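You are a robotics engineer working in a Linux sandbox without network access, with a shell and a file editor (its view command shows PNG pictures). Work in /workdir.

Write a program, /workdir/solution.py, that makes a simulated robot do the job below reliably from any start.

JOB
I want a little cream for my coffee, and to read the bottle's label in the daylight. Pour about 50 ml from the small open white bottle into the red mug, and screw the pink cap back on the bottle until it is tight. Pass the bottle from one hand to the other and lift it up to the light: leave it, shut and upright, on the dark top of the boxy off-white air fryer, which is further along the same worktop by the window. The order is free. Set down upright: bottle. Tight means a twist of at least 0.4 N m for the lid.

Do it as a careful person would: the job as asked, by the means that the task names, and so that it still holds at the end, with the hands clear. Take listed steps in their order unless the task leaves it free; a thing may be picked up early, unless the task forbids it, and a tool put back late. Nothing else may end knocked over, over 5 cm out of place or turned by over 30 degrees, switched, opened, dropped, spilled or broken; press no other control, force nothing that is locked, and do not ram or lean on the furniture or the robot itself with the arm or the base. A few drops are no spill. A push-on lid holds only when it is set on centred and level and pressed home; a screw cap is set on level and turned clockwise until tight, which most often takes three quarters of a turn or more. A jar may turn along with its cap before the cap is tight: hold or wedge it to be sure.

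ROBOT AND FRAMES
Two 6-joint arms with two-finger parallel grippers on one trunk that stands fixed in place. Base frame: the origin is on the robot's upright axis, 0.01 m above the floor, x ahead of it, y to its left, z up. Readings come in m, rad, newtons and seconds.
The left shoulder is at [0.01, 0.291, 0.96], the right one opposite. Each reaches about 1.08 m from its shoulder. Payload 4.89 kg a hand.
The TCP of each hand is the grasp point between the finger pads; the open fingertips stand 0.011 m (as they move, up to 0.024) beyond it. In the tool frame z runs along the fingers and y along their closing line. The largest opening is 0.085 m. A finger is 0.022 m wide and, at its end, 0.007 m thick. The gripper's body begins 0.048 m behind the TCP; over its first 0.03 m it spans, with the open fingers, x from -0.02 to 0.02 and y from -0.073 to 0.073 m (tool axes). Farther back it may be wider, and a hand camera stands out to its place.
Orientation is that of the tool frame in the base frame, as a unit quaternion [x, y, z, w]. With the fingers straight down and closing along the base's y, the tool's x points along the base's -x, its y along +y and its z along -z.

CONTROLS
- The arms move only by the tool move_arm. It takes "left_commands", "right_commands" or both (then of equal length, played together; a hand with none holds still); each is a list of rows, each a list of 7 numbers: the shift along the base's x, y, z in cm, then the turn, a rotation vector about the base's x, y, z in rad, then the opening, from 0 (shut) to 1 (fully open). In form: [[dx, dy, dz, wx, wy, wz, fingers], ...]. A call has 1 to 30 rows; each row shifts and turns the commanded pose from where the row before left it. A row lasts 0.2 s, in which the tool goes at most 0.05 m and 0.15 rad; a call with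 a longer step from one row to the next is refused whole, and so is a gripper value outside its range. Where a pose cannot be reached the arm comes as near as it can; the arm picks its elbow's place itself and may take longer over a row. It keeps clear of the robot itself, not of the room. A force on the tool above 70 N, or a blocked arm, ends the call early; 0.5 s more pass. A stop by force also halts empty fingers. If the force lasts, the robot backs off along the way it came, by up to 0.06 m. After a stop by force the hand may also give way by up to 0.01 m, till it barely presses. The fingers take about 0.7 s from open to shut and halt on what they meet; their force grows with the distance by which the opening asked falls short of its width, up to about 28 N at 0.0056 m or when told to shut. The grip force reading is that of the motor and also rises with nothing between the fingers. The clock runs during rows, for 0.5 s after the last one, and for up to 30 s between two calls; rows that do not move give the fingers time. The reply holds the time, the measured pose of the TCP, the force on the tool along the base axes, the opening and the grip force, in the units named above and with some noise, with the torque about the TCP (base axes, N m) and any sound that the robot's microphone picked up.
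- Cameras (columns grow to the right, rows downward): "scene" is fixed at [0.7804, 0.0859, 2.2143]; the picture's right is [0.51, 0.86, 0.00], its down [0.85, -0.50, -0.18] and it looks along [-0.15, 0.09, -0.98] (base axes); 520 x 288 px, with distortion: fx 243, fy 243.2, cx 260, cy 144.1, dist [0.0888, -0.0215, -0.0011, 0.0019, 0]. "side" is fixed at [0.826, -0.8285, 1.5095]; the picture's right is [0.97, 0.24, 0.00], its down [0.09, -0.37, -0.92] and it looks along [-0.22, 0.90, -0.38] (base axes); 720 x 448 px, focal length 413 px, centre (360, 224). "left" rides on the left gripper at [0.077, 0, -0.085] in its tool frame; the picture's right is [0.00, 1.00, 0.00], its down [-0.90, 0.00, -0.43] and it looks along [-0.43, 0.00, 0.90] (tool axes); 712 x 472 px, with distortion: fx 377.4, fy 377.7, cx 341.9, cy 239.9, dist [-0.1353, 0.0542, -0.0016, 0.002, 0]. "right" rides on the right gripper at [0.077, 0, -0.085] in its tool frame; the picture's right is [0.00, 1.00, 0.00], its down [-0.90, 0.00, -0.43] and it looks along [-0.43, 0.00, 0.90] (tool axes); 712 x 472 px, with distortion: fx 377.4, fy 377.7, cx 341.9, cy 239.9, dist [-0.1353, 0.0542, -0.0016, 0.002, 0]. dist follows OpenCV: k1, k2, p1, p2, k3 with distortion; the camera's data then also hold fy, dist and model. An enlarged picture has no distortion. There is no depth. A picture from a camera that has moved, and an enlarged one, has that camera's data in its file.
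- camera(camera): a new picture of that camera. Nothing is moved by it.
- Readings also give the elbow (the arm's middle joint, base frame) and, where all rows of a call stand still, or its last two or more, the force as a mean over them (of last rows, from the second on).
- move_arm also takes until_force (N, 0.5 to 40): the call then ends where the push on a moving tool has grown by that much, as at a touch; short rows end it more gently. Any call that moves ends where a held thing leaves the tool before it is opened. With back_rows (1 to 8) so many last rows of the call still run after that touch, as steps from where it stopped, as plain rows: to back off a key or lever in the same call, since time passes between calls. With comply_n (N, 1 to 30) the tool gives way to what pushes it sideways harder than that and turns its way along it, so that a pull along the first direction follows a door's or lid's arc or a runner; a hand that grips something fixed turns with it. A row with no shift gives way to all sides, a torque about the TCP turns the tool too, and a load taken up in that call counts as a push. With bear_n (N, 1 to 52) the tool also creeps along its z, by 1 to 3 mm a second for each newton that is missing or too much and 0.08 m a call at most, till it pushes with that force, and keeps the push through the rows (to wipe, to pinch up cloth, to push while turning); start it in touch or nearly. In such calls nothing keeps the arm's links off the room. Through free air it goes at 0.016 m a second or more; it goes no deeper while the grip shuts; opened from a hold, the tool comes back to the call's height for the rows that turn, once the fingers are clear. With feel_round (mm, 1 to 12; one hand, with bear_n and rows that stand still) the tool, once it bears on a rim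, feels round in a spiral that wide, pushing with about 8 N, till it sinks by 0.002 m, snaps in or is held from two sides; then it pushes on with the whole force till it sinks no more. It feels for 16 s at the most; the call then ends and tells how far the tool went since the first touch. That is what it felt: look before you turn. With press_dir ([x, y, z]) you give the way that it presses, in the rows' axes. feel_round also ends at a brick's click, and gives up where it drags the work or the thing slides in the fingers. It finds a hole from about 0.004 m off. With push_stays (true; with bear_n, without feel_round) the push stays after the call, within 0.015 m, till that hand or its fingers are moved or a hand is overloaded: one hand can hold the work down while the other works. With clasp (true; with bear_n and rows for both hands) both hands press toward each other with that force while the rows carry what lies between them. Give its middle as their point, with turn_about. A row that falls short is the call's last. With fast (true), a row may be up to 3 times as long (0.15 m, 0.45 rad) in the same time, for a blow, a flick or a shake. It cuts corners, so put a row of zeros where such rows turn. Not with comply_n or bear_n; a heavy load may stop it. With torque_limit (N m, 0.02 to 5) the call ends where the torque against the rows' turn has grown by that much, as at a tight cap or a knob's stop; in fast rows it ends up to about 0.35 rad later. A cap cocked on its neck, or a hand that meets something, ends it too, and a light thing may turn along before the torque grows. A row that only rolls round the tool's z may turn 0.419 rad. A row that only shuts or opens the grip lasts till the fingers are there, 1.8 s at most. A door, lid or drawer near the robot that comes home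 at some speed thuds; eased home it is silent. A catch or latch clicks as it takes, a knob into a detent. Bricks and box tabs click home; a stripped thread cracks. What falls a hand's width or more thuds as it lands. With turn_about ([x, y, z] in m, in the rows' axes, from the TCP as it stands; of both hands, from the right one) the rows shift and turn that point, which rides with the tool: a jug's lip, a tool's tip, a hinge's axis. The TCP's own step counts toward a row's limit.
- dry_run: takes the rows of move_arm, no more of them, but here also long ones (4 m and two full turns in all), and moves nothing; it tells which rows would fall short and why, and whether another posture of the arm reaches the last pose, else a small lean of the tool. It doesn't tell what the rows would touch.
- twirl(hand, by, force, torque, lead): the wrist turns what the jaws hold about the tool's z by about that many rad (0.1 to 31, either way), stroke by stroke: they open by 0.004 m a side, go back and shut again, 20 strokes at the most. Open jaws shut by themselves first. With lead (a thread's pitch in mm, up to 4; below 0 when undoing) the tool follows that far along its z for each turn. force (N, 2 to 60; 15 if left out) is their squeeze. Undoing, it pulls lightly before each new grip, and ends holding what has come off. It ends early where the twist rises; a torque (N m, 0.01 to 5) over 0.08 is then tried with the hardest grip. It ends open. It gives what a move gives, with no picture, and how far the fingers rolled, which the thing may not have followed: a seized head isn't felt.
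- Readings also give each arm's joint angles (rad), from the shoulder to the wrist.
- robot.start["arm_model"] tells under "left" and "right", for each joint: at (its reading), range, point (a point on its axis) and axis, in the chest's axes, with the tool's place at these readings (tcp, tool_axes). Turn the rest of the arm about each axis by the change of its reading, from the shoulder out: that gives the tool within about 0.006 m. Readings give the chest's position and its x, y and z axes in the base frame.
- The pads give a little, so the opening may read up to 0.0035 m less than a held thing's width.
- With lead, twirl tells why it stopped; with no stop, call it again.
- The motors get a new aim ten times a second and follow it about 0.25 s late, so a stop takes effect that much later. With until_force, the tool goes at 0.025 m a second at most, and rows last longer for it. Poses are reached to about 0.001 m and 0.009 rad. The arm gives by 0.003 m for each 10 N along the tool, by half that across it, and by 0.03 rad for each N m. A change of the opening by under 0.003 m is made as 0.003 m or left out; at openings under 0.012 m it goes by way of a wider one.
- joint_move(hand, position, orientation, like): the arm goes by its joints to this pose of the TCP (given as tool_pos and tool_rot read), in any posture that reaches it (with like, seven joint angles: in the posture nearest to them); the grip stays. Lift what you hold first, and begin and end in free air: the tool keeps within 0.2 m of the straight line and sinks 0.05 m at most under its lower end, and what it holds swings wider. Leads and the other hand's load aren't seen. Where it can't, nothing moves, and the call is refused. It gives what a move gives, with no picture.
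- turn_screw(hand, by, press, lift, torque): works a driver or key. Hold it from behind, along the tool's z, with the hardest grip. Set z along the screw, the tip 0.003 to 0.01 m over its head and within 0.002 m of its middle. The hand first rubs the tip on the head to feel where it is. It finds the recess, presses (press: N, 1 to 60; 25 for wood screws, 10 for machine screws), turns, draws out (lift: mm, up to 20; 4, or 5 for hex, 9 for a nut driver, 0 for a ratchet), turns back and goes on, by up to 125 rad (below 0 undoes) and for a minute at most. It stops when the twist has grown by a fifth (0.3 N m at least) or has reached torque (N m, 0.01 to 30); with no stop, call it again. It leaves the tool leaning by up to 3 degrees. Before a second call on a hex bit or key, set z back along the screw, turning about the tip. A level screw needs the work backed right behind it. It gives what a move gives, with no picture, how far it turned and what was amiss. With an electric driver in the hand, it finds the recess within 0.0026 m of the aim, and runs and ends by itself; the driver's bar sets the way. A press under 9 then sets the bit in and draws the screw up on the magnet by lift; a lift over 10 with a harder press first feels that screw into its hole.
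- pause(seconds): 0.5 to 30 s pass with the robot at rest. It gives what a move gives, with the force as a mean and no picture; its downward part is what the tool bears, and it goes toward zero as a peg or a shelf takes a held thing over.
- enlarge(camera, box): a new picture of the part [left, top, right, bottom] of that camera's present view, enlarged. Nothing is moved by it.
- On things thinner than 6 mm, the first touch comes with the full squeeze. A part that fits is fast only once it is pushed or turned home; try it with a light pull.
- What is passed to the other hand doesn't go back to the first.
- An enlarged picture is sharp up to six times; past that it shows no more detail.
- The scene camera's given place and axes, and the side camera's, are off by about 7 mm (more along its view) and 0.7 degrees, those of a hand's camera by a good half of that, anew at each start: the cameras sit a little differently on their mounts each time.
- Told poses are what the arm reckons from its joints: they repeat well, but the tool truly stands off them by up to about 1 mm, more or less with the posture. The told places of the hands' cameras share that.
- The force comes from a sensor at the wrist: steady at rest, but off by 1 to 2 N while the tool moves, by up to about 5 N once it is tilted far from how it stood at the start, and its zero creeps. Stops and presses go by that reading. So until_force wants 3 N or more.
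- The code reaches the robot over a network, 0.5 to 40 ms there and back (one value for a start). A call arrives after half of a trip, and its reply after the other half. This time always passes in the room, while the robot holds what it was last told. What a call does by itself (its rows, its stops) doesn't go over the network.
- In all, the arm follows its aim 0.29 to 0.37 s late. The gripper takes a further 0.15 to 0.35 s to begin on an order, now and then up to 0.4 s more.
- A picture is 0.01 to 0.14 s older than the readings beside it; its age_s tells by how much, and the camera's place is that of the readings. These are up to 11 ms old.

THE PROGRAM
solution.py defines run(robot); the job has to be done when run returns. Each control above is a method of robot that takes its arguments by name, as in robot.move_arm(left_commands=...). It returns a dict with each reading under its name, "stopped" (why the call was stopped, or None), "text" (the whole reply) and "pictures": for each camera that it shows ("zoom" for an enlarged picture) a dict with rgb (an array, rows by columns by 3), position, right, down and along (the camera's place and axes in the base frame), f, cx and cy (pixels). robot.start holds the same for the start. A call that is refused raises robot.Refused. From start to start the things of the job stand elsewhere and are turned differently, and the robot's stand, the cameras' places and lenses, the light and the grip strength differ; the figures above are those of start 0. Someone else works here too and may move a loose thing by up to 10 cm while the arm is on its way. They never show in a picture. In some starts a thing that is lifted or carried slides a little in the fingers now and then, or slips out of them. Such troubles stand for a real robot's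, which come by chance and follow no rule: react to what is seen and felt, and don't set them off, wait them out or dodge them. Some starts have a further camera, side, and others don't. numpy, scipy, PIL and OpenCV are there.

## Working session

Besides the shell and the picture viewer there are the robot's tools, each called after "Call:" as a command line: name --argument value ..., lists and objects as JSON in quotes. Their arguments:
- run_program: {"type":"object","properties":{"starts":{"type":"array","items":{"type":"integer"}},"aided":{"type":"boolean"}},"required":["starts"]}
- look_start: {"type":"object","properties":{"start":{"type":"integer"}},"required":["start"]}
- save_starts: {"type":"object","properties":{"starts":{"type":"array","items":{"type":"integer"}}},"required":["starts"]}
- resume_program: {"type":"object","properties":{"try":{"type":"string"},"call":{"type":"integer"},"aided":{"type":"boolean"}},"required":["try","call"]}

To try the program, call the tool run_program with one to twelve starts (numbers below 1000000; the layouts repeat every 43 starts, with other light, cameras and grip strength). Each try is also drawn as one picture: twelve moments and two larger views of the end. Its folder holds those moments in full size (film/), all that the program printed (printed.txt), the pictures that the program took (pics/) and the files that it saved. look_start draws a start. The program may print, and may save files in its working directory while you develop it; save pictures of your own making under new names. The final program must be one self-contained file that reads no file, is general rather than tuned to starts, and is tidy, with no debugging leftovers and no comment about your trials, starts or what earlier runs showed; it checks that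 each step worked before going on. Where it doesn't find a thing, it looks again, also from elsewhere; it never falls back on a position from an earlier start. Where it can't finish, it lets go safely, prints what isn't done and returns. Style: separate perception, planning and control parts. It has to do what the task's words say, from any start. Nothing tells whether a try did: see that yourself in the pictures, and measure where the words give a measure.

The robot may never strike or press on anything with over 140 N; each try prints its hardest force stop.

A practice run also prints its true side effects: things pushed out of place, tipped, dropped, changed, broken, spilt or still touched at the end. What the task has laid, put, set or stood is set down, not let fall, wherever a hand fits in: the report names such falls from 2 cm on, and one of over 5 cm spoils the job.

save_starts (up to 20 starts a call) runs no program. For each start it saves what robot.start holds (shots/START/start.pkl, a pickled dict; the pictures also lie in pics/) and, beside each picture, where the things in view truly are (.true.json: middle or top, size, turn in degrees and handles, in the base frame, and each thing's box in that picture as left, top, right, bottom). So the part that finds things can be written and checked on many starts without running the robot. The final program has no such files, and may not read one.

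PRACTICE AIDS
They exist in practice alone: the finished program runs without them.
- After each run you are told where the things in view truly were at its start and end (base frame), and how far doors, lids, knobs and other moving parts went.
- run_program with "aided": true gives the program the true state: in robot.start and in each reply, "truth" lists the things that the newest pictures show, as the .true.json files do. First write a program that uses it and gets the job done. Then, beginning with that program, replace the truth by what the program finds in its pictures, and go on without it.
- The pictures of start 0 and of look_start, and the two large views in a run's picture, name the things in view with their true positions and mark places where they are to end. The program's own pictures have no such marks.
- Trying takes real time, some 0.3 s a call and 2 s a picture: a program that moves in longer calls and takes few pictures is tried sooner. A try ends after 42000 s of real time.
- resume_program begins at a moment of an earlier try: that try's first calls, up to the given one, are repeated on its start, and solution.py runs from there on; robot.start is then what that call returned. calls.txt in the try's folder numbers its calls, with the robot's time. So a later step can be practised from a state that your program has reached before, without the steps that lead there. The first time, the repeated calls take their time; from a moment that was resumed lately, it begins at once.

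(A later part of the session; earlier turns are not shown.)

Call:
run_program --starts '[474,476,477,478,479,482,484,485,486,487,488,489]' --aided true

```text
start 474: the program ran to its end; ended at 454 s after 322 calls; force stops 0; side effects: cream bottle is still touched; picture: runs/019_start474/film.png
truly, at the start (base frame, m): cream bottle middle [0.876, -0.047, 0.979], turned -167.0 degrees; red mug middle [0.771, -0.229, 0.946], turned 89.0 degrees; air fryer middle [0.871, 0.449, 1.05], turned -84.0 degrees
truly, at the end (base frame, m): cream bottle middle [0.468, 0.235, 1.254], turned -71.0 degrees; red mug middle [0.771, -0.229, 0.946], turned 89.0 degrees; air fryer middle [0.871, 0.449, 1.05], turned -84.0 degrees; lid middle [0.484, 0.228, 1.326], turned -63.0 degrees; air fryer timer dial middle [0.73, 0.376, 1.136], turned to 0.0 degrees (shut 0.0, open 270.0); air fryer temperature dial middle [0.719, 0.492, 1.136], turned to 0.0 degrees (shut 0.0, open 270.0); sugar bowl middle [0.745, 0.154, 0.925], turned 6.0 degrees; air fryer basket middle [0.785, 0.44, 0.987], slid to 0.0 (shut 0.0, open 0.195)
truly, parts that move: air fryer timer dial turns from 0 (shut) to 270 (open) degrees: 0 at the start, 0 to 0 on the way, 0 at the end; air fryer temperature dial turns from 0 (shut) to 270 (open) degrees: 0 at the start, 0 to 0 on the way, 0 at the end; can crusher ram slides from 0 (shut) to 100 (open) mm: 0 at the start, 0 to 0 on the way, 0 at the end; can crusher lever turns from 0 (shut) to 125 (open) degrees: 0 at the start, 0 to 0 on the way, 0 at the end; air fryer basket slides from 0 (shut) to 195 (open) mm: 0 at the start, 0 to 0 on the way, 0 at the end; small yellow food box lid turns from 0 (shut) to 115 (open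) degrees: -0 at the start, -0 to -0 on the way, -0 at the end; food box cupboard right door turns from 0 (shut) to 95 (open) degrees: 0 at the start, 0 to 0 on the way, 0 at the end; sandwich press switch turns from -7 (shut) to 7 (open) degrees: -7 at the start, -7 to -7 on the way, -7 at the end
Stopped because nothing was felt under the bottle. Not done: standing the bottle on the air fryer.
While letting go, the right hand did not arrive: the pose is out of its reach.
While letting go, the place for the bottle is out of reach.
While letting go, nothing was felt under the bottle.

start 476: the program ran to its end; ended at 327 s after 226 calls; force stops 0; side effects: none; picture: runs/019_start476/film.png
truly, at the start (base frame, m): cream bottle middle [0.848, -0.143, 0.974], turned 126.0 degrees; red mug middle [0.792, -0.285, 0.941], turned 30.0 degrees; air fryer middle [0.857, 0.291, 1.045], turned -84.0 degrees; air fryer timer dial middle [0.717, 0.217, 1.131], turned to 0.0 degrees (shut 0.0, open 270.0)
truly, at the end (base frame, m): cream bottle middle [0.849, 0.288, 1.274], turned -114.0 degrees; red mug middle [0.792, -0.285, 0.941], turned 30.0 degrees; air fryer middle [0.857, 0.291, 1.045], turned -84.0 degrees; air fryer timer dial middle [0.717, 0.217, 1.131], turned to 0.0 degrees (shut 0.0, open 270.0); air fryer temperature dial middle [0.704, 0.332, 1.131], turned to 0.0 degrees (shut 0.0, open 270.0); air fryer basket middle [0.771, 0.281, 0.981], slid to 0.0 (shut 0.0, open 0.195); lid middle [0.849, 0.288, 1.348], turned -63.0 degrees
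truly, parts that move: air fryer timer dial turns from 0 (shut) to 270 (open) degrees: 0 at the start, 0 to 0 on the way, 0 at the end; air fryer temperature dial turns from 0 (shut) to 270 (open) degrees: 0 at the start, 0 to 0 on the way, 0 at the end; can crusher ram slides from 0 (shut) to 100 (open) mm: 0 at the start, 0 to 0 on the way, 0 at the end; air fryer basket slides from 0 (shut) to 195 (open) mm: 0 at the start, 0 to 0 on the way, 0 at the end; can crusher lever turns from 0 (shut) to 125 (open) degrees: 0 at the start, 0 to 0 on the way, 0 at the end; sandwich press switch turns from -7 (shut) to 7 (open) degrees: -7 at the start, -7 to -7 on the way, -7 at the end; food box cupboard right door turns from 0 (shut) to 95 (open) degrees: 0 at the start, 0 to 0 on the way, 0 at the end; sandwich press plate turns from 0 (shut) to 100 (open) degrees: -0 at the start, -0 to -0 on the way, -0 at the end
Done: about 50 ml are in the mug, and the shut bottle stands on the air fryer.

start 477: the program ran to its end; ended at 389 s after 263 calls; force stops 0; side effects: none; picture: runs/019_start477/film.png
truly, at the start (base frame, m): cream bottle middle [0.895, -0.172, 0.971], turned 122.0 degrees; red mug middle [0.722, -0.384, 0.938], turned 117.0 degrees; air fryer middle [0.879, 0.269, 1.042], turned -100.0 degrees
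truly, at the end (base frame, m): cream bottle middle [0.877, 0.274, 1.271], turned -122.0 degrees; red mug middle [0.722, -0.384, 0.938], turned 117.0 degrees; air fryer middle [0.879, 0.269, 1.042], turned -100.0 degrees; air fryer timer dial middle [0.724, 0.236, 1.128], turned to 0.0 degrees (shut 0.0, open 270.0); air fryer temperature dial middle [0.743, 0.35, 1.128], turned to 0.0 degrees (shut 0.0, open 270.0); air fryer basket middle [0.793, 0.283, 0.979], slid to 0.0 (shut 0.0, open 0.195); lid middle [0.877, 0.274, 1.346], turned -53.0 degrees
truly, parts that move: air fryer timer dial turns from 0 (shut) to 270 (open) degrees: 0 at the start, 0 to 0 on the way, 0 at the end; air fryer temperature dial turns from 0 (shut) to 270 (open) degrees: 0 at the start, 0 to 0 on the way, 0 at the end; can crusher ram slides from 0 (shut) to 100 (open) mm: 0 at the start, 0 to 0 on the way, 0 at the end; can crusher lever turns from 0 (shut) to 125 (open) degrees: 0 at the start, 0 to 0 on the way, 0 at the end; air fryer basket slides from 0 (shut) to 195 (open) mm: 0 at the start, 0 to 0 on the way, 0 at the end; sandwich press switch turns from -7 (shut) to 7 (open) degrees: -7 at the start, -7 to -7 on the way, -7 at the end; food box cupboard right door turns from 0 (shut) to 95 (open) degrees: 0 at the start, 0 to 0 on the way, 0 at the end; breakfast cupboard left door turns from 0 (shut) to 95 (open) degrees: 0 at the start, 0 to 0 on the way, 0 at the end
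Stopped because nothing was felt under the bottle. Not done: standing the bottle on the air fryer.
While letting go, the right hand did not arrive: the pose is out of its reach.
While letting go, the place for the bottle is out of reach.

start 478: the program ran to its end; ended at 302 s after 214 calls; force stops 0; side effects: cream bottle is still touched; picture: runs/019_start478/film.png
truly, at the start (base frame, m): cream bottle middle [0.821, -0.132, 0.979], turned -47.0 degrees; red mug middle [0.752, -0.265, 0.947], turned 69.0 degrees; air fryer middle [0.803, 0.346, 1.051], turned -86.0 degrees; air fryer timer dial middle [0.66, 0.276, 1.137], turned to 0.0 degrees (shut 0.0, open 270.0)
truly, at the end (base frame, m): cream bottle middle [0.468, 0.236, 1.256], turned 56.0 degrees; red mug middle [0.752, -0.265, 0.947], turned 69.0 degrees; air fryer middle [0.803, 0.346, 1.051], turned -86.0 degrees; lid middle [0.486, 0.228, 1.328], turned -71.0 degrees; air fryer timer dial middle [0.66, 0.276, 1.137], turned to 0.0 degrees (shut 0.0, open 270.0); air fryer temperature dial middle [0.651, 0.392, 1.137], turned to 0.0 degrees (shut 0.0, open 270.0); biscuit box middle [0.948, 0.034, 1.628], turned -86.0 degrees; air fryer basket middle [0.716, 0.339, 0.987], slid to 0.0 (shut 0.0, open 0.195); breakfast cupboard left door middle [0.863, 0.127, 1.808], turned to 0.0 degrees (shut 0.0, open 95.0); sugar bowl middle [0.67, 0.054, 0.926], turned 4.0 degrees
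truly, parts that move: air fryer timer dial turns from 0 (shut) to 270 (open) degrees: 0 at the start, 0 to 0 on the way, 0 at the end; air fryer temperature dial turns from 0 (shut) to 270 (open) degrees: 0 at the start, 0 to 0 on the way, 0 at the end; air fryer basket slides from 0 (shut) to 195 (open) mm: 0 at the start, 0 to 0 on the way, 0 at the end; can crusher ram slides from 0 (shut) to 100 (open) mm: 0 at the start, 0 to 0 on the way, 0 at the end; can crusher lever turns from 0 (shut) to 125 (open) degrees: 0 at the start, 0 to 0 on the way, 0 at the end; sandwich press switch turns from -7 (shut) to 7 (open) degrees: -7 at the start, -7 to -7 on the way, -7 at the end; breakfast cupboard left door turns from 0 (shut) to 95 (open) degrees: 0 at the start, 0 to 0 on the way, 0 at the end; sandwich press plate turns from 0 (shut) to 100 (open) degrees: -0 at the start, -0 to -0 on the way, -0 at the end
Stopped because nothing was felt under the bottle. Not done: standing the bottle on the air fryer.
While letting go, the right hand did not arrive: the pose is out of its reach.
While letting go, the place for the bottle is out of reach.
While letting go, nothing was felt under the bottle.

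start 479: the program ran to its end; ended at 38 s after 20 calls; force stops 0; side effects: none; picture: runs/019_start479/film.png
truly, at the start (base frame, m): cream bottle middle [0.504, -0.773, 0.987], turned -109.0 degrees; red mug middle [0.284, -0.769, 0.954], turned -59.0 degrees; air fryer middle [0.85, -0.448, 1.058], turned -136.0 degrees
truly, at the end (base frame, m): cream bottle middle [0.504, -0.773, 0.987], turned -109.0 degrees; red mug middle [0.284, -0.769, 0.954], turned -59.0 degrees; air fryer middle [0.85, -0.448, 1.058], turned -136.0 degrees; air fryer timer dial middle [0.706, -0.382, 1.144], turned to 0.0 degrees (shut 0.0, open 270.0); air fryer temperature dial middle [0.79, -0.302, 1.144], turned to 0.0 degrees (shut 0.0, open 270.0); sugar bowl middle [0.541, -0.531, 0.933], turned -46.0 degrees
truly, parts that move: air fryer timer dial turns from 0 (shut) to 270 (open) degrees: 0 at the start, 0 to 0 on the way, 0 at the end; air fryer temperature dial turns from 0 (shut) to 270 (open) degrees: 0 at the start, 0 to 0 on the way, 0 at the end; can crusher ram slides from 0 (shut) to 100 (open) mm: 0 at the start, 0 to 0 on the way, 0 at the end
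Stopped because the right hand did not arrive: the pose is out of its reach. Not done: pouring the cream, passing the bottle to the other hand, screwing the cap on, standing the bottle on the air fryer.

start 482: the program ran to its end; ended at 305 s after 211 calls; force stops 0; side effects: none; picture: runs/019_start482/film.png
truly, at the start (base frame, m): cream bottle middle [0.894, -0.235, 0.974], turned -54.0 degrees; red mug middle [0.769, -0.313, 0.941], turned -151.0 degrees; air fryer middle [0.874, 0.251, 1.045], turned -99.0 degrees
truly, at the end (base frame, m): cream bottle middle [0.865, 0.253, 1.274], turned 94.0 degrees; red mug middle [0.769, -0.313, 0.941], turned -151.0 degrees; air fryer middle [0.874, 0.251, 1.045], turned -99.0 degrees; air fryer timer dial middle [0.719, 0.216, 1.131], turned to 0.0 degrees (shut 0.0, open 270.0); air fryer temperature dial middle [0.737, 0.331, 1.131], turned to 0.0 degrees (shut 0.0, open 270.0); air fryer basket middle [0.788, 0.264, 0.981], slid to 0.0 (shut 0.0, open 0.195); lid middle [0.865, 0.253, 1.348], turned -64.0 degrees
truly, parts that move: air fryer timer dial turns from 0 (shut) to 270 (open) degrees: 0 at the start, 0 to 0 on the way, 0 at the end; air fryer temperature dial turns from 0 (shut) to 270 (open) degrees: 0 at the start, 0 to 0 on the way, 0 at the end; can crusher ram slides from 0 (shut) to 100 (open) mm: 0 at the start, 0 to 0 on the way, 0 at the end; can crusher lever turns from 0 (shut) to 125 (open) degrees: 0 at the start, 0 to 0 on the way, 0 at the end; air fryer basket slides from 0 (shut) to 195 (open) mm: 0 at the start, 0 to 0 on the way, 0 at the end; sandwich press switch turns from -7 (shut) to 7 (open) degrees: -7 at the start, -7 to -7 on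 the way, -7 at the end; food box cupboard right door turns from 0 (shut) to 95 (open) degrees: 0 at the start, 0 to 0 on the way, 0 at the end; sandwich press plate turns from 0 (shut) to 100 (open) degrees: -0 at the start, -0 to -0 on the way, -0 at the end
Stopped because nothing was felt under the bottle. Not done: standing the bottle on the air fryer.
While letting go, the right hand did not arrive: the pose is out of its reach.
While letting go, the place for the bottle is out of reach.

start 484: the program ran to its end; ended at 384 s after 265 calls; force stops 0; side effects: none; picture: runs/019_start484/film.png
truly, at the start (base frame, m): cream bottle middle [0.853, -0.213, 0.986], turned 114.0 degrees; red mug middle [0.738, -0.434, 0.953], turned 115.0 degrees; air fryer middle [0.88, 0.218, 1.057], turned -95.0 degrees; air fryer timer dial middle [0.728, 0.172, 1.143], turned to 0.0 degrees (shut 0.0, open 270.0)
truly, at the end (base frame, m): cream bottle middle [0.865, 0.216, 1.286], turned -149.0 degrees; red mug middle [0.738, -0.434, 0.953], turned 115.0 degrees; air fryer middle [0.88, 0.218, 1.057], turned -95.0 degrees; air fryer timer dial middle [0.728, 0.172, 1.143], turned to 0.0 degrees (shut 0.0, open 270.0); air fryer temperature dial middle [0.738, 0.288, 1.143], turned to 0.0 degrees (shut 0.0, open 270.0); air fryer basket middle [0.794, 0.225, 0.993], slid to 0.0 (shut 0.0, open 0.195); lid middle [0.865, 0.216, 1.36], turned -65.0 degrees
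truly, parts that move: air fryer timer dial turns from 0 (shut) to 270 (open) degrees: 0 at the start, 0 to 0 on the way, 0 at the end; air fryer temperature dial turns from 0 (shut) to 270 (open) degrees: 0 at the start, 0 to 0 on the way, 0 at the end; can crusher ram slides from 0 (shut) to 100 (open) mm: 0 at the start, 0 to 0 on the way, 0 at the end; can crusher lever turns from 0 (shut) to 125 (open) degrees: 0 at the start, 0 to 0 on the way, 0 at the end; air fryer basket slides from 0 (shut) to 195 (open) mm: 0 at the start, 0 to 0 on the way, 0 at the end; sandwich press switch turns from -7 (shut) to 7 (open) degrees: -7 at the start, -7 to -7 on the way, -7 at the end; food box cupboard right door turns from 0 (shut) to 95 (open) degrees: 0 at the start, 0 to 0 on the way, 0 at the end; breakfast cupboard left door turns from 0 (shut) to 95 (open) degrees: 0 at the start, 0 to 0 on the way, 0 at the end
Done: about 52 ml are in the mug, and the shut bottle stands on the air fryer.

start 485: the program ran to its end; ended at 280 s after 201 calls; force stops 0; side effects: none; picture: runs/019_start485/film.png
truly, at the start (base frame, m): cream bottle middle [0.85, -0.279, 0.972], turned -101.0 degrees; red mug middle [0.763, -0.448, 0.939], turned -153.0 degrees; air fryer middle [0.893, 0.198, 1.043], turned -95.0 degrees
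truly, at the end (base frame, m): cream bottle middle [0.877, 0.199, 1.272], turned 0.0 degrees; red mug middle [0.763, -0.448, 0.939], turned -153.0 degrees; air fryer middle [0.893, 0.198, 1.043], turned -95.0 degrees; air fryer temperature dial middle [0.751, 0.268, 1.129], turned to 0.0 degrees (shut 0.0, open 270.0); air fryer timer dial middle [0.741, 0.152, 1.129], turned to 0.0 degrees (shut 0.0, open 270.0); air fryer basket middle [0.807, 0.205, 0.98], slid to 0.0 (shut 0.0, open 0.195); lid middle [0.877, 0.199, 1.347], turned 74.0 degrees
truly, parts that move: air fryer timer dial turns from 0 (shut) to 270 (open) degrees: 0 at the start, 0 to 0 on the way, 0 at the end; air fryer temperature dial turns from 0 (shut) to 270 (open) degrees: 0 at the start, 0 to 0 on the way, 0 at the end; can crusher ram slides from 0 (shut) to 100 (open) mm: 0 at the start, 0 to 0 on the way, 0 at the end; can crusher lever turns from 0 (shut) to 125 (open) degrees: 0 at the start, 0 to 0 on the way, 0 at the end; air fryer basket slides from 0 (shut) to 195 (open) mm: 0 at the start, 0 to 0 on the way, 0 at the end; sandwich press switch turns from -7 (shut) to 7 (open) degrees: -7 at the start, -7 to -7 on the way, -7 at the end; food box cupboard right door turns from 0 (shut) to 95 (open) degrees: 0 at the start, 0 to 0 on the way, 0 at the end; breakfast cupboard left door turns from 0 (shut) to 95 (open) degrees: 0 at the start, 0 to 0 on the way, 0 at the end
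Done: about 50 ml are in the mug, and the shut bottle stands on the air fryer.

start 486: the program ran to its end; ended at 303 s after 213 calls; force stops 0; side effects: none; picture: runs/019_start486/film.png
truly, at the start (base frame, m): cream bottle middle [0.817, -0.165, 0.983], turned -134.0 degrees; red mug middle [0.806, -0.331, 0.95], turned -148.0 degrees; air fryer middle [0.842, 0.319, 1.054], turned -88.0 degrees; air fryer timer dial middle [0.697, 0.256, 1.14], turned to 0.0 degrees (shut 0.0, open 270.0)
truly, at the end (base frame, m): cream bottle middle [0.838, 0.319, 1.283], turned -21.0 degrees; red mug middle [0.806, -0.331, 0.95], turned -148.0 degrees; air fryer middle [0.842, 0.319, 1.054], turned -88.0 degrees; air fryer timer dial middle [0.697, 0.256, 1.14], turned to 0.0 degrees (shut 0.0, open 270.0); air fryer temperature dial middle [0.693, 0.372, 1.14], turned to 0.0 degrees (shut 0.0, open 270.0); air fryer basket middle [0.755, 0.316, 0.99], slid to 0.0 (shut 0.0, open 0.195); lid middle [0.838, 0.319, 1.357], turned 125.0 degrees; sugar bowl middle [0.696, 0.034, 0.929], turned 2.0 degrees
truly, parts that move: air fryer timer dial turns from 0 (shut) to 270 (open) degrees: 0 at the start, 0 to 0 on the way, 0 at the end; air fryer temperature dial turns from 0 (shut) to 270 (open) degrees: 0 at the start, 0 to 0 on the way, 0 at the end; air fryer basket slides from 0 (shut) to 195 (open) mm: 0 at the start, 0 to 0 on the way, 0 at the end; can crusher ram slides from 0 (shut) to 100 (open) mm: 0 at the start, 0 to 0 on the way, 0 at the end; can crusher lever turns from 0 (shut) to 125 (open) degrees: 0 at the start, 0 to 0 on the way, 0 at the end; sandwich press switch turns from -7 (shut) to 7 (open) degrees: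 -7 at the start, -7 to -7 on the way, -7 at the end; food box cupboard right door turns from 0 (shut) to 95 (open) degrees: 0 at the start, 0 to 0 on the way, 0 at the end; sandwich press plate turns from 0 (shut) to 100 (open) degrees: -0 at the start, -0 to -0 on the way, -0 at the end
Done: about 51 ml are in the mug, and the shut bottle stands on the air fryer.

start 487: the program ran to its end; ended at 472 s after 337 calls; force stops 0; side effects: cream bottle is still touched; cream bottle/cap is still touched; picture: runs/019_start487/film.png
truly, at the start (base frame, m): cream bottle middle [0.788, -0.201, 0.987], turned 59.0 degrees; red mug middle [0.666, -0.361, 0.954], turned -111.0 degrees; air fryer middle [0.87, 0.233, 1.058], turned -95.0 degrees; air fryer timer dial middle [0.717, 0.189, 1.144], turned to 0.0 degrees (shut 0.0, open 270.0)
truly, at the end (base frame, m): cream bottle middle [0.468, 0.237, 1.265], turned 161.0 degrees; red mug middle [0.666, -0.361, 0.954], turned -111.0 degrees; air fryer middle [0.87, 0.233, 1.058], turned -95.0 degrees; lid middle [0.264, -0.717, 1.253], turned -101.0 degrees; air fryer timer dial middle [0.717, 0.189, 1.144], turned to 0.0 degrees (shut 0.0, open 270.0); air fryer temperature dial middle [0.728, 0.304, 1.144], turned to 0.0 degrees (shut 0.0, open 270.0); air fryer basket middle [0.783, 0.241, 0.995], slid to 0.0 (shut 0.0, open 0.195)
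truly, parts that move: air fryer timer dial turns from 0 (shut) to 270 (open) degrees: 0 at the start, 0 to 0 on the way, 0 at the end; air fryer temperature dial turns from 0 (shut) to 270 (open) degrees: 0 at the start, 0 to 0 on the way, 0 at the end; can crusher ram slides from 0 (shut) to 100 (open) mm: 0 at the start, 0 to 0 on the way, 0 at the end; breakfast cupboard right door turns from 0 (shut) to 95 (open) degrees: 0 at the start, 0 to 0 on the way, 0 at the end; air fryer basket slides from 0 (shut) to 195 (open) mm: 0 at the start, 0 to 0 on the way, 0 at the end; can crusher lever turns from 0 (shut) to 125 (open) degrees: 0 at the start, 0 to 0 on the way, 0 at the end; sandwich press switch turns from -7 (shut) to 7 (open) degrees: -7 at the start, -7 to -7 on the way, -7 at the end; food box cupboard right door turns from 0 (shut) to 95 (open) degrees: 0 at the start, 0 to 0 on the way, 0 at the end
Stopped because the cap did not go onto the bottle. Not done: screwing the cap on, standing the bottle on the air fryer.
While letting go, the right hand did not arrive: the pose is out of its reach.
While letting go, the right hand did not arrive: the pose is out of its reach.
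While letting go, nothing was felt under the bottle.
While letting go, the place for the bottle is out of reach.

start 488: the program ran to its end; ended at 381 s after 271 calls; force stops 0; side effects: cream bottle is still touched; picture: runs/019_start488/film.png
truly, at the start (base frame, m): cream bottle middle [0.765, -0.281, 0.97], turned 64.0 degrees; red mug middle [0.616, -0.37, 0.937], turned -72.0 degrees; air fryer middle [0.85, 0.193, 1.041], turned -95.0 degrees; air fryer timer dial middle [0.698, 0.149, 1.127], turned to 0.0 degrees (shut 0.0, open 270.0)
truly, at the end (base frame, m): cream bottle middle [0.464, 0.238, 1.244], turned -160.0 degrees; red mug middle [0.616, -0.37, 0.937], turned -72.0 degrees; air fryer middle [0.85, 0.193, 1.041], turned -95.0 degrees; lid middle [0.479, 0.231, 1.317], turned -68.0 degrees; air fryer temperature dial middle [0.708, 0.265, 1.127], turned to 0.0 degrees (shut 0.0, open 270.0); air fryer timer dial middle [0.698, 0.149, 1.127], turned to 0.0 degrees (shut 0.0, open 270.0); air fryer basket middle [0.763, 0.201, 0.978], slid to 0.0 (shut 0.0, open 0.195); breakfast cupboard left door middle [0.873, -0.032, 1.799], turned to 0.0 degrees (shut 0.0, open 95.0); sandwich press switch middle [0.735, 0.435, 0.919], turned to -7.0 degrees (shut -7.0, open 7.0)
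truly, parts that move: air fryer timer dial turns from 0 (shut) to 270 (open) degrees: 0 at the start, 0 to 0 on the way, 0 at the end; air fryer temperature dial turns from 0 (shut) to 270 (open) degrees: 0 at the start, 0 to 0 on the way, 0 at the end; can crusher ram slides from 0 (shut) to 100 (open) mm: 0 at the start, 0 to 0 on the way, 0 at the end; breakfast cupboard right door turns from 0 (shut) to 95 (open) degrees: 0 at the start, 0 to 0 on the way, 0 at the end; can crusher lever turns from 0 (shut) to 125 (open) degrees: 0 at the start, 0 to 0 on the way, 0 at the end; air fryer basket slides from 0 (shut) to 195 (open) mm: 0 at the start, 0 to 0 on the way, 0 at the end; sandwich press switch turns from -7 (shut) to 7 (open) degrees: -7 at the start, -7 to -7 on the way, -7 at the end; breakfast cupboard left door turns from 0 (shut) to 95 (open) degrees: 0 at the start, 0 to 0 on the way, 0 at the end
Stopped because nothing was felt under the bottle. Not done: standing the bottle on the air fryer.
While letting go, the place for the bottle is out of reach.
While letting go, nothing was felt under the bottle.

start 489: the program ran to its end; ended at 421 s after 289 calls; force stops 0; side effects: none; picture: runs/019_start489/film.png
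truly, at the start (base frame, m): cream bottle middle [0.87, -0.158, 0.985], turned 115.0 degrees; red mug middle [0.708, -0.235, 0.953], turned -154.0 degrees; air fryer middle [0.856, 0.293, 1.057], turned -96.0 degrees; air fryer timer dial middle [0.704, 0.251, 1.143], turned to 0.0 degrees (shut 0.0, open 270.0)
truly, at the end (base frame, m): cream bottle middle [0.848, 0.294, 1.286], turned -115.0 degrees; red mug middle [0.708, -0.235, 0.953], turned -154.0 degrees; air fryer middle [0.856, 0.293, 1.057], turned -96.0 degrees; air fryer timer dial middle [0.704, 0.251, 1.143], turned to 0.0 degrees (shut 0.0, open 270.0); air fryer temperature dial middle [0.716, 0.366, 1.143], turned to 0.0 degrees (shut 0.0, open 270.0); lid middle [0.848, 0.294, 1.36], turned 130.0 degrees
truly, parts that move: air fryer timer dial turns from 0 (shut) to 270 (open) degrees: 0 at the start, 0 to 0 on the way, 0 at the end; air fryer temperature dial turns from 0 (shut) to 270 (open) degrees: 0 at the start, 0 to 0 on the way, 0 at the end; can crusher ram slides from 0 (shut) to 100 (open) mm: 0 at the start, 0 to 0 on the way, 0 at the end; can crusher lever turns from 0 (shut) to 125 (open) degrees: 0 at the start, 0 to 0 on the way, 0 at the end; air fryer basket slides from 0 (shut) to 195 (open) mm: 0 at the start, 0 to 0 on the way, 0 at the end; sandwich press switch turns from -7 (shut) to 7 (open) degrees: -7 at the start, -7 to -7 on the way, -7 at the end; food box cupboard right door turns from 0 (shut) to 95 (open) degrees: 0 at the start, 0 to 0 on the way, 0 at the end; breakfast cupboard left door turns from 0 (shut) to 95 (open) degrees: 0 at the start, 0 to 0 on the way, 0 at the end
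Stopped because nothing was felt under the bottle. Not done: standing the bottle on the air fryer.
While letting go, the right hand did not arrive: the pose is out of its reach.
While letting go, the place for the bottle is out of reach.
While letting go, the left hand did not arrive: the pose is out of its reach.
```

```bash
cd /workdir; grep -A45 '>> stand_on_fryer' runs/019_start478/log.txt | head -60 | cut -c1-220
```

```text
[169|224.6] >> stand_on_fryer
[170|224.6] find_held shut_bottle -> q=0.50 [-36.7, -1.4, 3.7] z[0.966, 0.003, -0.257]
[170|224.6] >> bring
[172|231.1]    T cream bottle [0.785, 0.338, 1.327] 0
[172|231.1]    T lid [0.785, 0.339, 1.402] 0
[172|231.1] find_held shut_bottle -> q=0.37 [-36.8, 0.1, 5.7] z[0.959, -0.013, -0.284]
[172|231.1] bring -> [0.7864, 0.3381, 1.2004]
[172|231.1] >> show_to
[174|235.2]    T lid [0.784, 0.338, 1.402] 0
[175|235.2] find_held shut_bottle -> q=0.74 [-41.2, 0.5, 10.0] z[0.966, -0.001, -0.258]
[175|235.2] >> set_down
[177|242.3] STOP left move_arm stopped in row 25 (left hand): the force on the tool changed by as much as was asked; the commanded pose now lies on the row's line, as far along as the tool got
[177|242.3]    F left move_arm [787.2, 339.0, 1243.4] R [1.1, -0.4, -0.9] 0.12 0.056 L [-0.1, 0.1, -1.0] 0.04 0.0582 roll 0.08
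[178|243.7] STOP left move_arm stopped in row 4 (left hand): the force on the tool changed by as much as was asked; the commanded pose now lies on the row's line, as far along as the tool got
[178|243.7]    F left move_arm [787.1, 339.0, 1243.3] R [1.2, -0.5, -1.0] 0.14 0.056 L [0.0, 0.1, -0.7] 0.02 0.0582 roll 0.08
[179|245.0] STOP left move_arm stopped in row 4 (left hand): the force on the tool changed by as much as was asked; the commanded pose now lies on the row's line, as far along as the tool got
[179|245.0]    F left move_arm [786.9, 339.1, 1243.2] R [1.2, -0.4, -1.0] 0.14 0.056 L [0.1, 0.2, -1.0] 0.03 0.0582 roll 0.08
[180|246.3] STOP left move_arm stopped in row 4 (left hand): the force on the tool changed by as much as was asked; the commanded pose now lies on the row's line, as far along as the tool got
[180|246.3]    F left move_arm [786.8, 339.1, 1243.2] R [1.2, -0.6, -0.9] 0.15 0.056 L [-0.1, 0.1, -0.8] 0.01 0.0582 roll 0.08
[181|247.6] STOP left move_arm stopped in row 4 (left hand): the force on the tool changed by as much as was asked; the commanded pose now lies on the row's line, as far along as the tool got
[181|247.6]    F left move_arm [786.7, 339.1, 1243.2] R [1.1, -0.5, -1.0] 0.13 0.056 L [0.4, 0.0, -0.9] 0.04 0.0582 roll 0.08
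[182|248.9] STOP left move_arm stopped in row 4 (left hand): the force on the tool changed by as much as was asked; the commanded pose now lies on the row's line, as far along as the tool got
[182|248.9]    F left move_arm [786.7, 339.4, 1243.1] R [1.1, -0.4, -0.9] 0.13 0.056 L [-0.2, 0.2, -0.9] 0.0 0.0582 roll 0.08
[183|250.2] STOP left move_arm stopped in row 4 (left hand): the force on the tool changed by as much as was asked; the commanded pose now lies on the row's line, as far along as the tool got
[183|250.2]    F left move_arm [787.1, 339.3, 1243.1] R [1.2, -0.6, -1.0] 0.15 0.056 L [0.0, 0.2, -0.7] -0.02 0.0582 roll 0.07
[184|251.6] STOP left move_arm stopped in row 4 (left hand): the force on the tool changed by as much as was asked; the commanded pose now lies on the row's line, as far along as the tool got
[184|251.6]    F left move_arm [787.3, 339.3, 1243.4] R [1.1, -0.4, -1.0] 0.13 0.056 L [0.0, -0.2, -0.5] 0.03 0.0582 roll 0.08
[185|253.1] STOP left move_arm stopped in row 5 (left hand): the force on the tool changed by as much as was asked; the commanded pose now lies on the row's line, as far along as the tool got
[185|253.1]    F left move_arm [787.0, 339.2, 1243.2] R [1.1, -0.2, -1.1] 0.11 0.056 L [-0.1, 0.1, -0.9] 0.02 0.0582 roll 0.08
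[186|254.4] STOP left move_arm stopped in row 4 (left hand): the force on the tool changed by as much as was asked; the commanded pose now lies on the row's line, as far along as the tool got
[186|254.4]    F left move_arm [786.6, 339.0, 1243.1] R [0.9, -0.5, -0.9] 0.12 0.056 L [-0.4, 0.0, -1.6] -0.02 0.0582 roll 0.08
[187|255.6] STOP left move_arm stopped in row 4 (left hand): the force on the tool changed by as much as was asked; the commanded pose now lies on the row's line, as far along as the tool got
[187|255.6]    F left move_arm [787.6, 339.3, 1243.2] R [1.0, -0.3, -0.9] 0.11 0.056 L [-0.1, 0.2, -0.8] 0.02 0.0582 roll 0.07
[188|257.0] STOP left move_arm stopped in row 5 (left hand): the force on the tool changed by as much as was asked; the commanded pose now lies on the row's line, as far along as the tool got
[188|257.0]    F left move_arm [787.2, 339.3, 1243.0] R [1.1, -0.3, -1.1] 0.12 0.056 L [-0.6, 0.0, -0.7] 0.03 0.0582 roll 0.07
[188|257.0] !! set_down nothing was felt under the bottle
[188|257.0] !! stand_on_fryer nothing was felt under the bottle
[188|257.0] !! work nothing was felt under the bottle
[188|257.0] >> let_go_safely
[189|258.3] TEXT right hand out of reach, approached as far as the arm can: row 3 (row 3: joint 3 at its end (1 is at the shoulder); short by 0.013 m and 0.0 rad)
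[189|258.3] >> put_back
[190|259.8]    T cream bottle [0.786, 0.339, 1.28] 0
[190|259.8]    T lid [0.787, 0.339, 1.354] 0
[191|259.8] find_held shut_bottle -> q=0.47 [-37.7, -1.3, 3.2] z[0.967, 0.006, -0.255]
[193|269.2] >> bring
[193|269.2] !! bring the place for the bottle is out of reach
--
[193|269.2] >> stand_on_fryer
[194|269.2]    T lid [0.786, 0.339, 1.354] 0
[194|269.2] find_held shut_bottle -> q=0.49 [-37.1, -1.1, 3.2] z[0.966, 0.002, -0.258]
[194|269.2] >> bring
[196|270.8]    T cream bottle [0.787, 0.338, 1.329] 0
[196|270.8]    T lid [0.787, 0.338, 1.404] 0
[196|270.8] find_held shut_bottle -> q=0.39 [-39.6, -0.2, 17.8] z[0.899, -0.006, -0.437]
[196|270.8] bring -> [0.7864, 0.3381, 1.2004]
[196|270.8] >> show_to
[198|275.9]    T cream bottle [0.787, 0.339, 1.329] 0
[198|275.9]    T lid [0.787, 0.339, 1.404] 0
[199|275.9] find_held shut_bottle -> q=0.73 [-40.3, 0.9, 9.5] z[0.966, 0.001, -0.259]
[199|275.9] >> set_down
```

```bash
cd /workdir; grep -A16 '>> screw_on' runs/019_start487/log.txt | head -40 | cut -c1-220; echo; cat runs/019_start479/log.txt | cut -c1-200; cut -c1-150 runs/019_start479/calls.txt | tail -12
```

```text
[134|172.9] >> screw_on
[136|179.0] STOP right move_arm stopped in row 19 (right hand): the force on the tool changed by as much as was asked; the commanded pose now lies on the row's line, as far along as the tool got
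[136|179.0]    F right move_arm [540.1, -0.1, 1259.5] R [-0.2, -0.2, -0.2] 0.01 0.0367 L [-1.8, -0.5, -0.9] 0.26 0.0591 roll -2.6
[137|180.4] STOP right move_arm stopped in row 4 (right hand): the force on the tool changed by as much as was asked; the commanded pose now lies on the row's line, as far along as the tool got
[137|180.4]    F right move_arm [539.9, -0.3, 1258.2] R [-0.1, -0.2, 0.8] 0.01 0.0367 L [-1.6, -0.2, -1.3] 0.26 0.0591 roll -2.6
[138|182.1] STOP right move_arm stopped in row 5 (right hand): the force on the tool changed by as much as was asked; the commanded pose now lies on the row's line, as far along as the tool got
[138|182.1]    F right move_arm [539.8, -0.5, 1257.0] R [0.1, 0.0, 1.0] 0.01 0.0367 L [-1.8, -0.1, -1.3] 0.27 0.0591 roll -2.6
[139|183.7] STOP right move_arm stopped in row 5 (right hand): the force on the tool changed by as much as was asked; the commanded pose now lies on the row's line, as far along as the tool got
[139|183.7]    F right move_arm [540.0, -0.4, 1255.8] R [0.2, -0.4, 0.5] 0.02 0.0367 L [-1.6, 0.0, -1.0] 0.25 0.0591 roll -2.6
[140|185.2] STOP right move_arm stopped in row 5 (right hand): the force on the tool changed by as much as was asked; the commanded pose now lies on the row's line, as far along as the tool got
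[140|185.2]    F right move_arm [540.2, -0.5, 1254.3] R [-0.1, 0.0, 1.0] 0.01 0.0367 L [-1.3, -0.3, -1.1] 0.22 0.0591 roll -2.6
[141|186.9] STOP right move_arm stopped in row 6 (right hand): the force on the tool changed by as much as was asked; the commanded pose now lies on the row's line, as far along as the tool got
[141|186.9]    F right move_arm [540.1, -0.1, 1253.1] R [0.2, -1.7, 0.4] 0.02 0.0367 L [-1.7, 0.5, -0.5] 0.23 0.0591 roll -2.6
[142|188.6] STOP right move_arm stopped in row 5 (right hand): the force on the tool changed by as much as was asked; the commanded pose now lies on the row's line, as far along as the tool got
[142|188.6]    F right move_arm [540.1, -0.2, 1251.7] R [0.3, -0.8, 0.9] 0.02 0.0367 L [-1.8, 0.1, -1.1] 0.27 0.0591 roll -2.6
[143|190.3] STOP right move_arm stopped in row 4 (right hand): the force on the tool changed by as much as was asked; the commanded pose now lies on the row's line, as far along as the tool got
[143|190.3]    F right move_arm [540.2, -0.3, 1250.6] R [0.3, 0.1, 0.6] 0.02 0.0367 L [-2.0, 0.0, -0.8] 0.29 0.0591 roll -2.6
--
[158|206.9] >> screw_on
[160|213.1] STOP right move_arm stopped in row 20 (right hand): the force on the tool changed by as much as was asked; the commanded pose now lies on the row's line, as far along as the tool got
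[160|213.1]    F right move_arm [540.7, -0.9, 1258.4] R [0.0, -0.2, -0.2] 0.01 0.0367 L [-1.7, -0.3, -0.9] 0.29 0.0591 roll 0.54
[161|214.5] STOP right move_arm stopped in row 4 (right hand): the force on the tool changed by as much as was asked; the commanded pose now lies on the row's line, as far along as the tool got
[161|214.5]    F right move_arm [540.2, -1.3, 1257.7] R [0.2, -0.3, -1.0] 0.0 0.0367 L [-2.4, -0.7, -1.0] 0.33 0.0591 roll 0.54
[162|216.1] STOP right move_arm stopped in row 5 (right hand): the force on the tool changed by as much as was asked; the commanded pose now lies on the row's line, as far along as the tool got
[162|216.1]    F right move_arm [540.5, -1.1, 1256.1] R [0.4, -0.4, -0.5] 0.0 0.0367 L [-1.8, -0.6, -1.0] 0.32 0.0591 roll 0.54
[163|217.7] STOP right move_arm stopped in row 5 (right hand): the force on the tool changed by as much as was asked; the commanded pose now lies on the row's line, as far along as the tool got
[163|217.7]    F right move_arm [540.2, -1.4, 1254.6] R [0.5, -0.5, -0.2] 0.04 0.0367 L [-1.9, -0.5, -1.0] 0.25 0.0591 roll 0.55
[164|219.3] STOP right move_arm stopped in row 5 (right hand): the force on the tool changed by as much as was asked; the commanded pose now lies on the row's line, as far along as the tool got
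[164|219.3]    F right move_arm [540.4, -1.4, 1253.6] R [0.2, -0.9, 0.6] 0.01 0.0367 L [-1.7, -0.1, -0.9] 0.26 0.0591 roll 0.54
[165|220.9] STOP right move_arm stopped in row 5 (right hand): the force on the tool changed by as much as was asked; the commanded pose now lies on the row's line, as far along as the tool got
[165|220.9]    F right move_arm [540.5, -1.6, 1252.1] R [0.0, -0.5, 1.1] 0.01 0.0367 L [-1.9, -0.3, -1.0] 0.3 0.0591 roll 0.54
[166|222.6] STOP right move_arm stopped in row 6 (right hand): the force on the tool changed by as much as was asked; the commanded pose now lies on the row's line, as far along as the tool got
[166|222.6]    F right move_arm [540.4, -0.9, 1251.1] R [0.1, -0.6, 0.2] 0.02 0.0367 L [-1.8, 0.2, -1.1] 0.29 0.0591 roll 0.54
[167|224.3] STOP right move_arm stopped in row 5 (right hand): the force on the tool changed by as much as was asked; the commanded pose now lies on the row's line, as far along as the tool got
[167|224.3]    F right move_arm [540.7, -1.1, 1249.5] R [0.8, 0.0, -0.4] 0.02 0.0367 L [-1.6, 0.0, -1.3] 0.28 0.0591 roll 0.54
--
[181|239.3] >> screw_on
[183|245.3] STOP right move_arm stopped in row 20 (right hand): the force on the tool changed by as much as was asked; the commanded pose now lies on the row's line, as far along as the tool got
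[183|245.3]    F right move_arm [539.0, 0.5, 1259.2] R [-1.3, 0.8, -0.4] 0.0 0.0367 L [-0.1, -1.2, -1.0] 0.25 0.0591 roll -2.58
[184|247.0] STOP right move_arm stopped in row 6 (right hand): the force on the tool changed by as much as was asked; the commanded pose now lies on the row's line, as far along as the tool got

[0|0.0] >> work
[1|2.0] >> locate_fryer
[3|3.8]    T cream bottle [0.504, -0.773, 0.987] 0
[3|3.8]    T red mug [0.284, -0.769, 0.954] 0
[3|3.8] find_fryer -> q=0.56 [781.6, 9.5, 896.5] z[0.01, -0.026, 1.0]
[5|5.3] find_fryer -> q=0.50 [900.1, -395.1, 902.8] z[-0.015, -0.008, 1.0]
[9|12.5]    T lid [0.476, -0.65, 0.916] 0
[9|12.5] find_fryer -> q=1.00 [857.7, -444.0, 902.0] z[-0.007, 0.003, 1.0]
[10|16.2] >> survey
[14|23.5] >> survey_closely
[16|30.3] TEXT right hand out of reach, approached as far as the arm can: row 12 (row 12: the arm would meet the robot's body; short by 0.011 m and 0.105 rad)
[16|30.3] !! survey_closely the right hand did not arrive: the pose is out of its reach
[16|30.3] !! survey the right hand did not arrive: the pose is out of its reach
[16|30.3] !! work the right hand did not arrive: the pose is out of its reach
[16|30.3] >> let_go_safely
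9 12.5 s camera
10 16.2 s move_arm
11 20.4 s move_arm
12 20.4 s camera
13 23.5 s move_arm
14 23.5 s camera
15 26.5 s move_arm
16 30.3 s move_arm
17 31.9 s move_arm
18 33.1 s move_arm
19 34.7 s move_arm
20 38.0 s move_arm
```

```bash
cd /workdir; python3 dev/summ.py 019 | cut -c1-330; grep -v 'STOP\| F ' runs/019_start487/log.txt | sed -n '/>> fetch/,$p' | head -60 | cut -c1-170
```

```text
== 019_start474 L1 80.8:13 81.7:22 82.4:31 82.7:35 83.2:40 83.3:48 69.3:50 69.3:49 69.3:49 | mugq 0.39 grip 78.6 78.3
   q fryer 0.92 bottle 0.92 cap 0.98 mug 0.90 held c&n twist 0.64@4.60
    [133] STOP right move_arm stopped in row 20 (right hand): the force on the tool changed by as much as was aske ; [134] STOP right move_arm stopped in row 6 (right hand): the force on the tool changed by as much as was asked ; [135] STOP right move_arm stopped in row 5 (right hand): the force on the tool changed by as much as
== 019_start476 L3 80.8:12 81.8:25 82.2:31 82.7:36 83.0:44 83.2:46 83.3:48 83.5:50 69.5:49 69.5:49 69.5:49 | mugq 0.45 grip 82.2 82.7
   q fryer 0.86 bottle 0.95 cap 0.98 mug 0.87 held c&n twist 0.67@4.74
    [28] >> put_back ; [32] STOP right move_arm stopped in row 26 (right hand): the force on the tool changed by as much as was asked ; [33] lift_off -> False ; [33] >> start_over ; [173] STOP right move_arm stopped in row 20 (right hand): the force on the tool changed by as much as was aske ; [174] STOP right move_arm stopped i
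== 019_start477 L4 80.8:14 81.7:29 81.9:28 82.7:39 82.9:41 83.1:44 83.3:50 69.3:51 69.3:52 69.3:52 | mugq 0.44 grip 79.0 78.8
   q fryer 0.97 bottle 0.95 cap 1.00 mug 0.89 held c&n twist 0.62@4.60
    [136] STOP right move_arm stopped in row 19 (right hand): the force on the tool changed by as much as was aske ; [137] STOP right move_arm stopped in row 6 (right hand): the force on the tool changed by as much as was asked ; [138] STOP right move_arm stopped in row 6 (right hand): the force on the tool changed by as much as
== 019_start478 L5 80.8:10 81.9:19 82.7:35 82.9:43 83.0:43 83.3:44 83.5:51 69.5:51 69.5:51 69.5:50 | mugq 0.47 grip 77.4 78.1
   q fryer 0.94 bottle 0.90 cap 0.98 mug 0.89 held c&n twist 0.65@4.60
    [136] STOP right move_arm stopped in row 20 (right hand): the force on the tool changed by as much as was aske ; [137] STOP right move_arm stopped in row 6 (right hand): the force on the tool changed by as much as was asked ; [138] STOP right move_arm stopped in row 5 (right hand): the force on the tool changed by as much as
== 019_start479 L6  | mugq  grip
   q fryer 0.50 bottle  cap  mug  held c&n twist
    [16] TEXT right hand out of reach, approached as far as the arm can: row 12 (row 12: the arm would meet the ro ; [16] !! survey_closely the right hand did not arrive: the pose is out of its reach ; [16] !! survey the right hand did not arrive: the pose is out of its reach ; [16] !! work the right hand did not arrive: the pos
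== 019_start482 L9 80.8:14 81.6:22 82.3:29 82.9:36 83.1:42 83.2:47 69.2:48 69.2:48 69.2:48 | mugq 0.42 grip 77.7 78.1
   q fryer 1.00 bottle 0.92 cap 1.00 mug 0.91 held c&n twist 0.69@4.74
    [133] STOP right move_arm stopped in row 10 (right hand): the force on the tool changed by as much as was aske ; [134] STOP right move_arm stopped in row 5 (right hand): the force on the tool changed by as much as was asked ; [135] STOP right move_arm stopped in row 6 (right hand): the force on the tool changed by as much as
== 019_start484 L11 80.8:11 81.9:22 82.6:35 82.7:38 83.0:39 83.4:44 83.5:51 69.5:52 69.5:52 69.5:51 | mugq 0.38 grip 78.4 78.3
   q fryer 1.00 bottle 0.95 cap 1.00 mug 0.92 held c&n twist 0.63@4.73
    [24] >> put_back ; [27] lift_off -> False ; [27] >> start_over ; [164] STOP right move_arm stopped in row 19 (right hand): the force on the tool changed by as much as was aske ; [165] STOP right move_arm stopped in row 6 (right hand): the force on the tool changed by as much as was asked ; [166] STOP right move_arm stopped i
== 019_start485 L12 80.8:6 82.0:23 82.4:31 82.8:31 83.5:43 83.6:44 83.8:50 69.8:49 69.8:48 69.8:49 | mugq 0.35 grip 78.2 77.7
   q fryer 1.00 bottle 0.95 cap 0.98 mug 0.87 held c&n twist 0.6@8.58
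    [136] STOP right move_arm stopped in row 10 (right hand): the force on the tool changed by as much as was aske ; [137] STOP right move_arm stopped in row 5 (right hand): the force on the tool changed by as much as was asked ; [138] STOP right move_arm stopped in row 5 (right hand): the force on the tool changed by as much as
== 019_start486 L13 80.8:14 81.6:25 82.2:33 82.5:33 83.1:42 83.2:42 83.5:52 69.5:50 69.5:51 69.5:51 | mugq 0.36 grip 78.5 78.4
   q fryer 1.00 bottle 0.94 cap 0.98 mug 0.85 held c&n twist 0.62@4.60
    [136] STOP right move_arm stopped in row 11 (right hand): the force on the tool changed by as much as was aske ; [137] STOP right move_arm stopped in row 6 (right hand): the force on the tool changed by as much as was asked ; [138] STOP right move_arm stopped in row 15 (right hand): the force on the tool changed by as much a
== 019_start487 L14 80.8:11 81.9:23 82.4:38 82.6:37 83.0:39 83.3:42 83.5:48 69.5:48 69.5:47 69.5:47 | mugq 0.44 grip 78.7 78.5
   q fryer 1.00 bottle 0.95 cap 0.98 mug 0.91 held c&n twist
    [136] STOP right move_arm stopped in row 19 (right hand): the force on the tool changed by as much as was aske ; [137] STOP right move_arm stopped in row 4 (right hand): the force on the tool changed by as much as was asked ; [138] STOP right move_arm stopped in row 5 (right hand): the force on the tool changed by as much as
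== 019_start488 L15 80.8:13 81.7:21 82.5:31 82.8:36 83.1:39 83.4:42 83.6:54 69.6:52 69.6:52 69.6:52 | mugq 0.33 grip 77.9 78.0
   q fryer 0.97 bottle 0.94 cap 0.98 mug 0.90 held c&n twist 0.64@4.60
    [136] STOP right move_arm stopped in row 20 (right hand): the force on the tool changed by as much as was aske ; [137] STOP right move_arm stopped in row 5 (right hand): the force on the tool changed by as much as was asked ; [138] STOP right move_arm stopped in row 6 (right hand): the force on the tool changed by as much as
== 019_start489 L16 80.8:12 81.8:25 82.2:30 82.7:36 83.0:42 83.2:46 83.3:51 69.3:53 69.3:53 69.3:53 | mugq 0.44 grip 78.4 78.5
   q fryer 1.00 bottle 0.94 cap 0.91 mug 0.84 held c&n twist 0.66@4.60
    [136] STOP right move_arm stopped in row 20 (right hand): the force on the tool changed by as much as was aske ; [137] STOP right move_arm stopped in row 5 (right hand): the force on the tool changed by as much as was asked ; [138] STOP right move_arm stopped in row 5 (right hand): the force on the tool changed by as much as
[108|132.7] >> fetch
[108|132.7] >> stand_aside
[113|145.7] >> close_in
[113|145.7] >> confirm
[114|145.7]    T cream bottle [0.499, 0.24, 1.167] 0
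[114|145.7] find_near cap -> q=1.00 [718.2, -165.0, 908.1] z[0.0, 0.0, 1.0]
[114|145.7] calibrate -> ([0.0006, 0.0015, 0.0003, 0.0001, -0.0028, -0.0084], ([787.4, -202.1, 907.9] z[0.0, 0.0, 1.0], [717.8, -165.5, 907.9] z[0.0, 0.0, 1.0], [679.9, -
[114|145.7] confirm cap -> True
[116|147.3] find_near cap -> q=1.00 [718.0, -165.3, 908.2] z[0.0, 0.0, 1.0]
[118|149.5] find_near cap -> q=0.98 [718.3, -165.3, 908.2] z[0.0, 0.0, 1.0]
[118|149.5] close_in -> True
[122|158.1] fetch -> True
[122|158.1] >> aim
[122|158.1] >> present
[125|163.6]    T cream bottle [0.539, 0.001, 1.167] 0
[125|163.6]    T lid [0.539, 0.003, 1.315] 0
[125|163.6] find_held bottle -> q=0.75 [-39.6, -0.6, 11.9] z[0.965, 0.003, -0.264]
[125|163.6] >> present
[128|165.8]    T cream bottle [0.54, 0.001, 1.167] 0
[128|165.8]    T lid [0.54, 0.001, 1.285] 0
[130|166.7]    T lid [0.541, 0.002, 1.285] 0
[132|169.8]    T lid [0.539, 0.0, 1.285] 0
[134|172.9]    T lid [0.541, -0.002, 1.285] 0
[134|172.9] find_neck -> (q=0.76 [539.9, 0.9, 1088.7] z[0.001, -0.005, 1.0], [0.0006, 0.0014, 0.0004, -0.0001, -0.0023, -0.0082])
[134|172.9] find_held_cap -> q=0.80 [0.0, -0.1, 24.1] z[0.002, 0.0, -1.0]
[134|172.9] aim -> True
[134|172.9] >> screw_on
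[146|195.5] screw_on -> False
[146|195.5] >> aim
[146|195.5] >> present
[149|197.6]    T cream bottle [0.54, 0.001, 1.166] 1
[149|197.6]    T lid [0.541, 0.001, 1.313] 0
[149|197.6] find_held bottle -> q=0.87 [-39.1, -0.8, 10.6] z[0.966, 0.004, -0.258]
[149|197.6] >> present
[152|199.8]    T cream bottle [0.539, -0.001, 1.166] 1
[152|199.8]    T lid [0.54, -0.001, 1.284] 0
[154|200.7]    T cream bottle [0.539, -0.001, 1.165] 1
[156|203.8]    T cream bottle [0.539, 0.0, 1.165] 1
[156|203.8]    T lid [0.539, -0.001, 1.283] 0
[158|206.9]    T lid [0.541, 0.0, 1.283] 0
[158|206.9] find_neck -> (q=0.74 [539.1, -0.8, 1087.6] z[0.008, -0.001, 1.0], [0.0005, 0.0012, 0.0002, -0.0008, -0.0025, -0.0082])
[158|206.9] find_held_cap -> q=0.83 [-0.0, -0.1, 23.8] z[0.002, 0.0, -1.0]
[158|206.9] aim -> True
[158|206.9] >> screw_on
[169|228.0] screw_on -> False
[169|228.0] >> aim
[169|228.0] >> present
[172|230.1]    T cream bottle [0.539, 0.0, 1.166] 0
[172|230.1]    T lid [0.539, 0.0, 1.313] 0
[172|230.1] find_held bottle -> q=0.72 [-39.4, -0.3, 11.4] z[0.965, 0.002, -0.264]
[172|230.1] >> present
[175|232.2]    T cream bottle [0.539, 0.001, 1.167] 0
[175|232.2]    T lid [0.539, 0.001, 1.284] 1
[177|233.1]    T cream bottle [0.54, 0.001, 1.167] 0
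[179|236.2]    T lid [0.54, 0.001, 1.284] 1
[181|239.3]    T lid [0.54, 0.0, 1.284] 1
[181|239.3] find_neck -> (q=0.75 [539.2, 1.1, 1088.5] z[0.004, -0.003, 1.0], [0.0007, 0.0013, 0.0003, -0.0007, -0.0023, -0.0082])
[181|239.3] find_held_cap -> q=0.87 [-0.9, 0.0, 24.6] z[0.053, 0.0, -0.999]
[181|239.3] aim -> True
[181|239.3] >> screw_on
```

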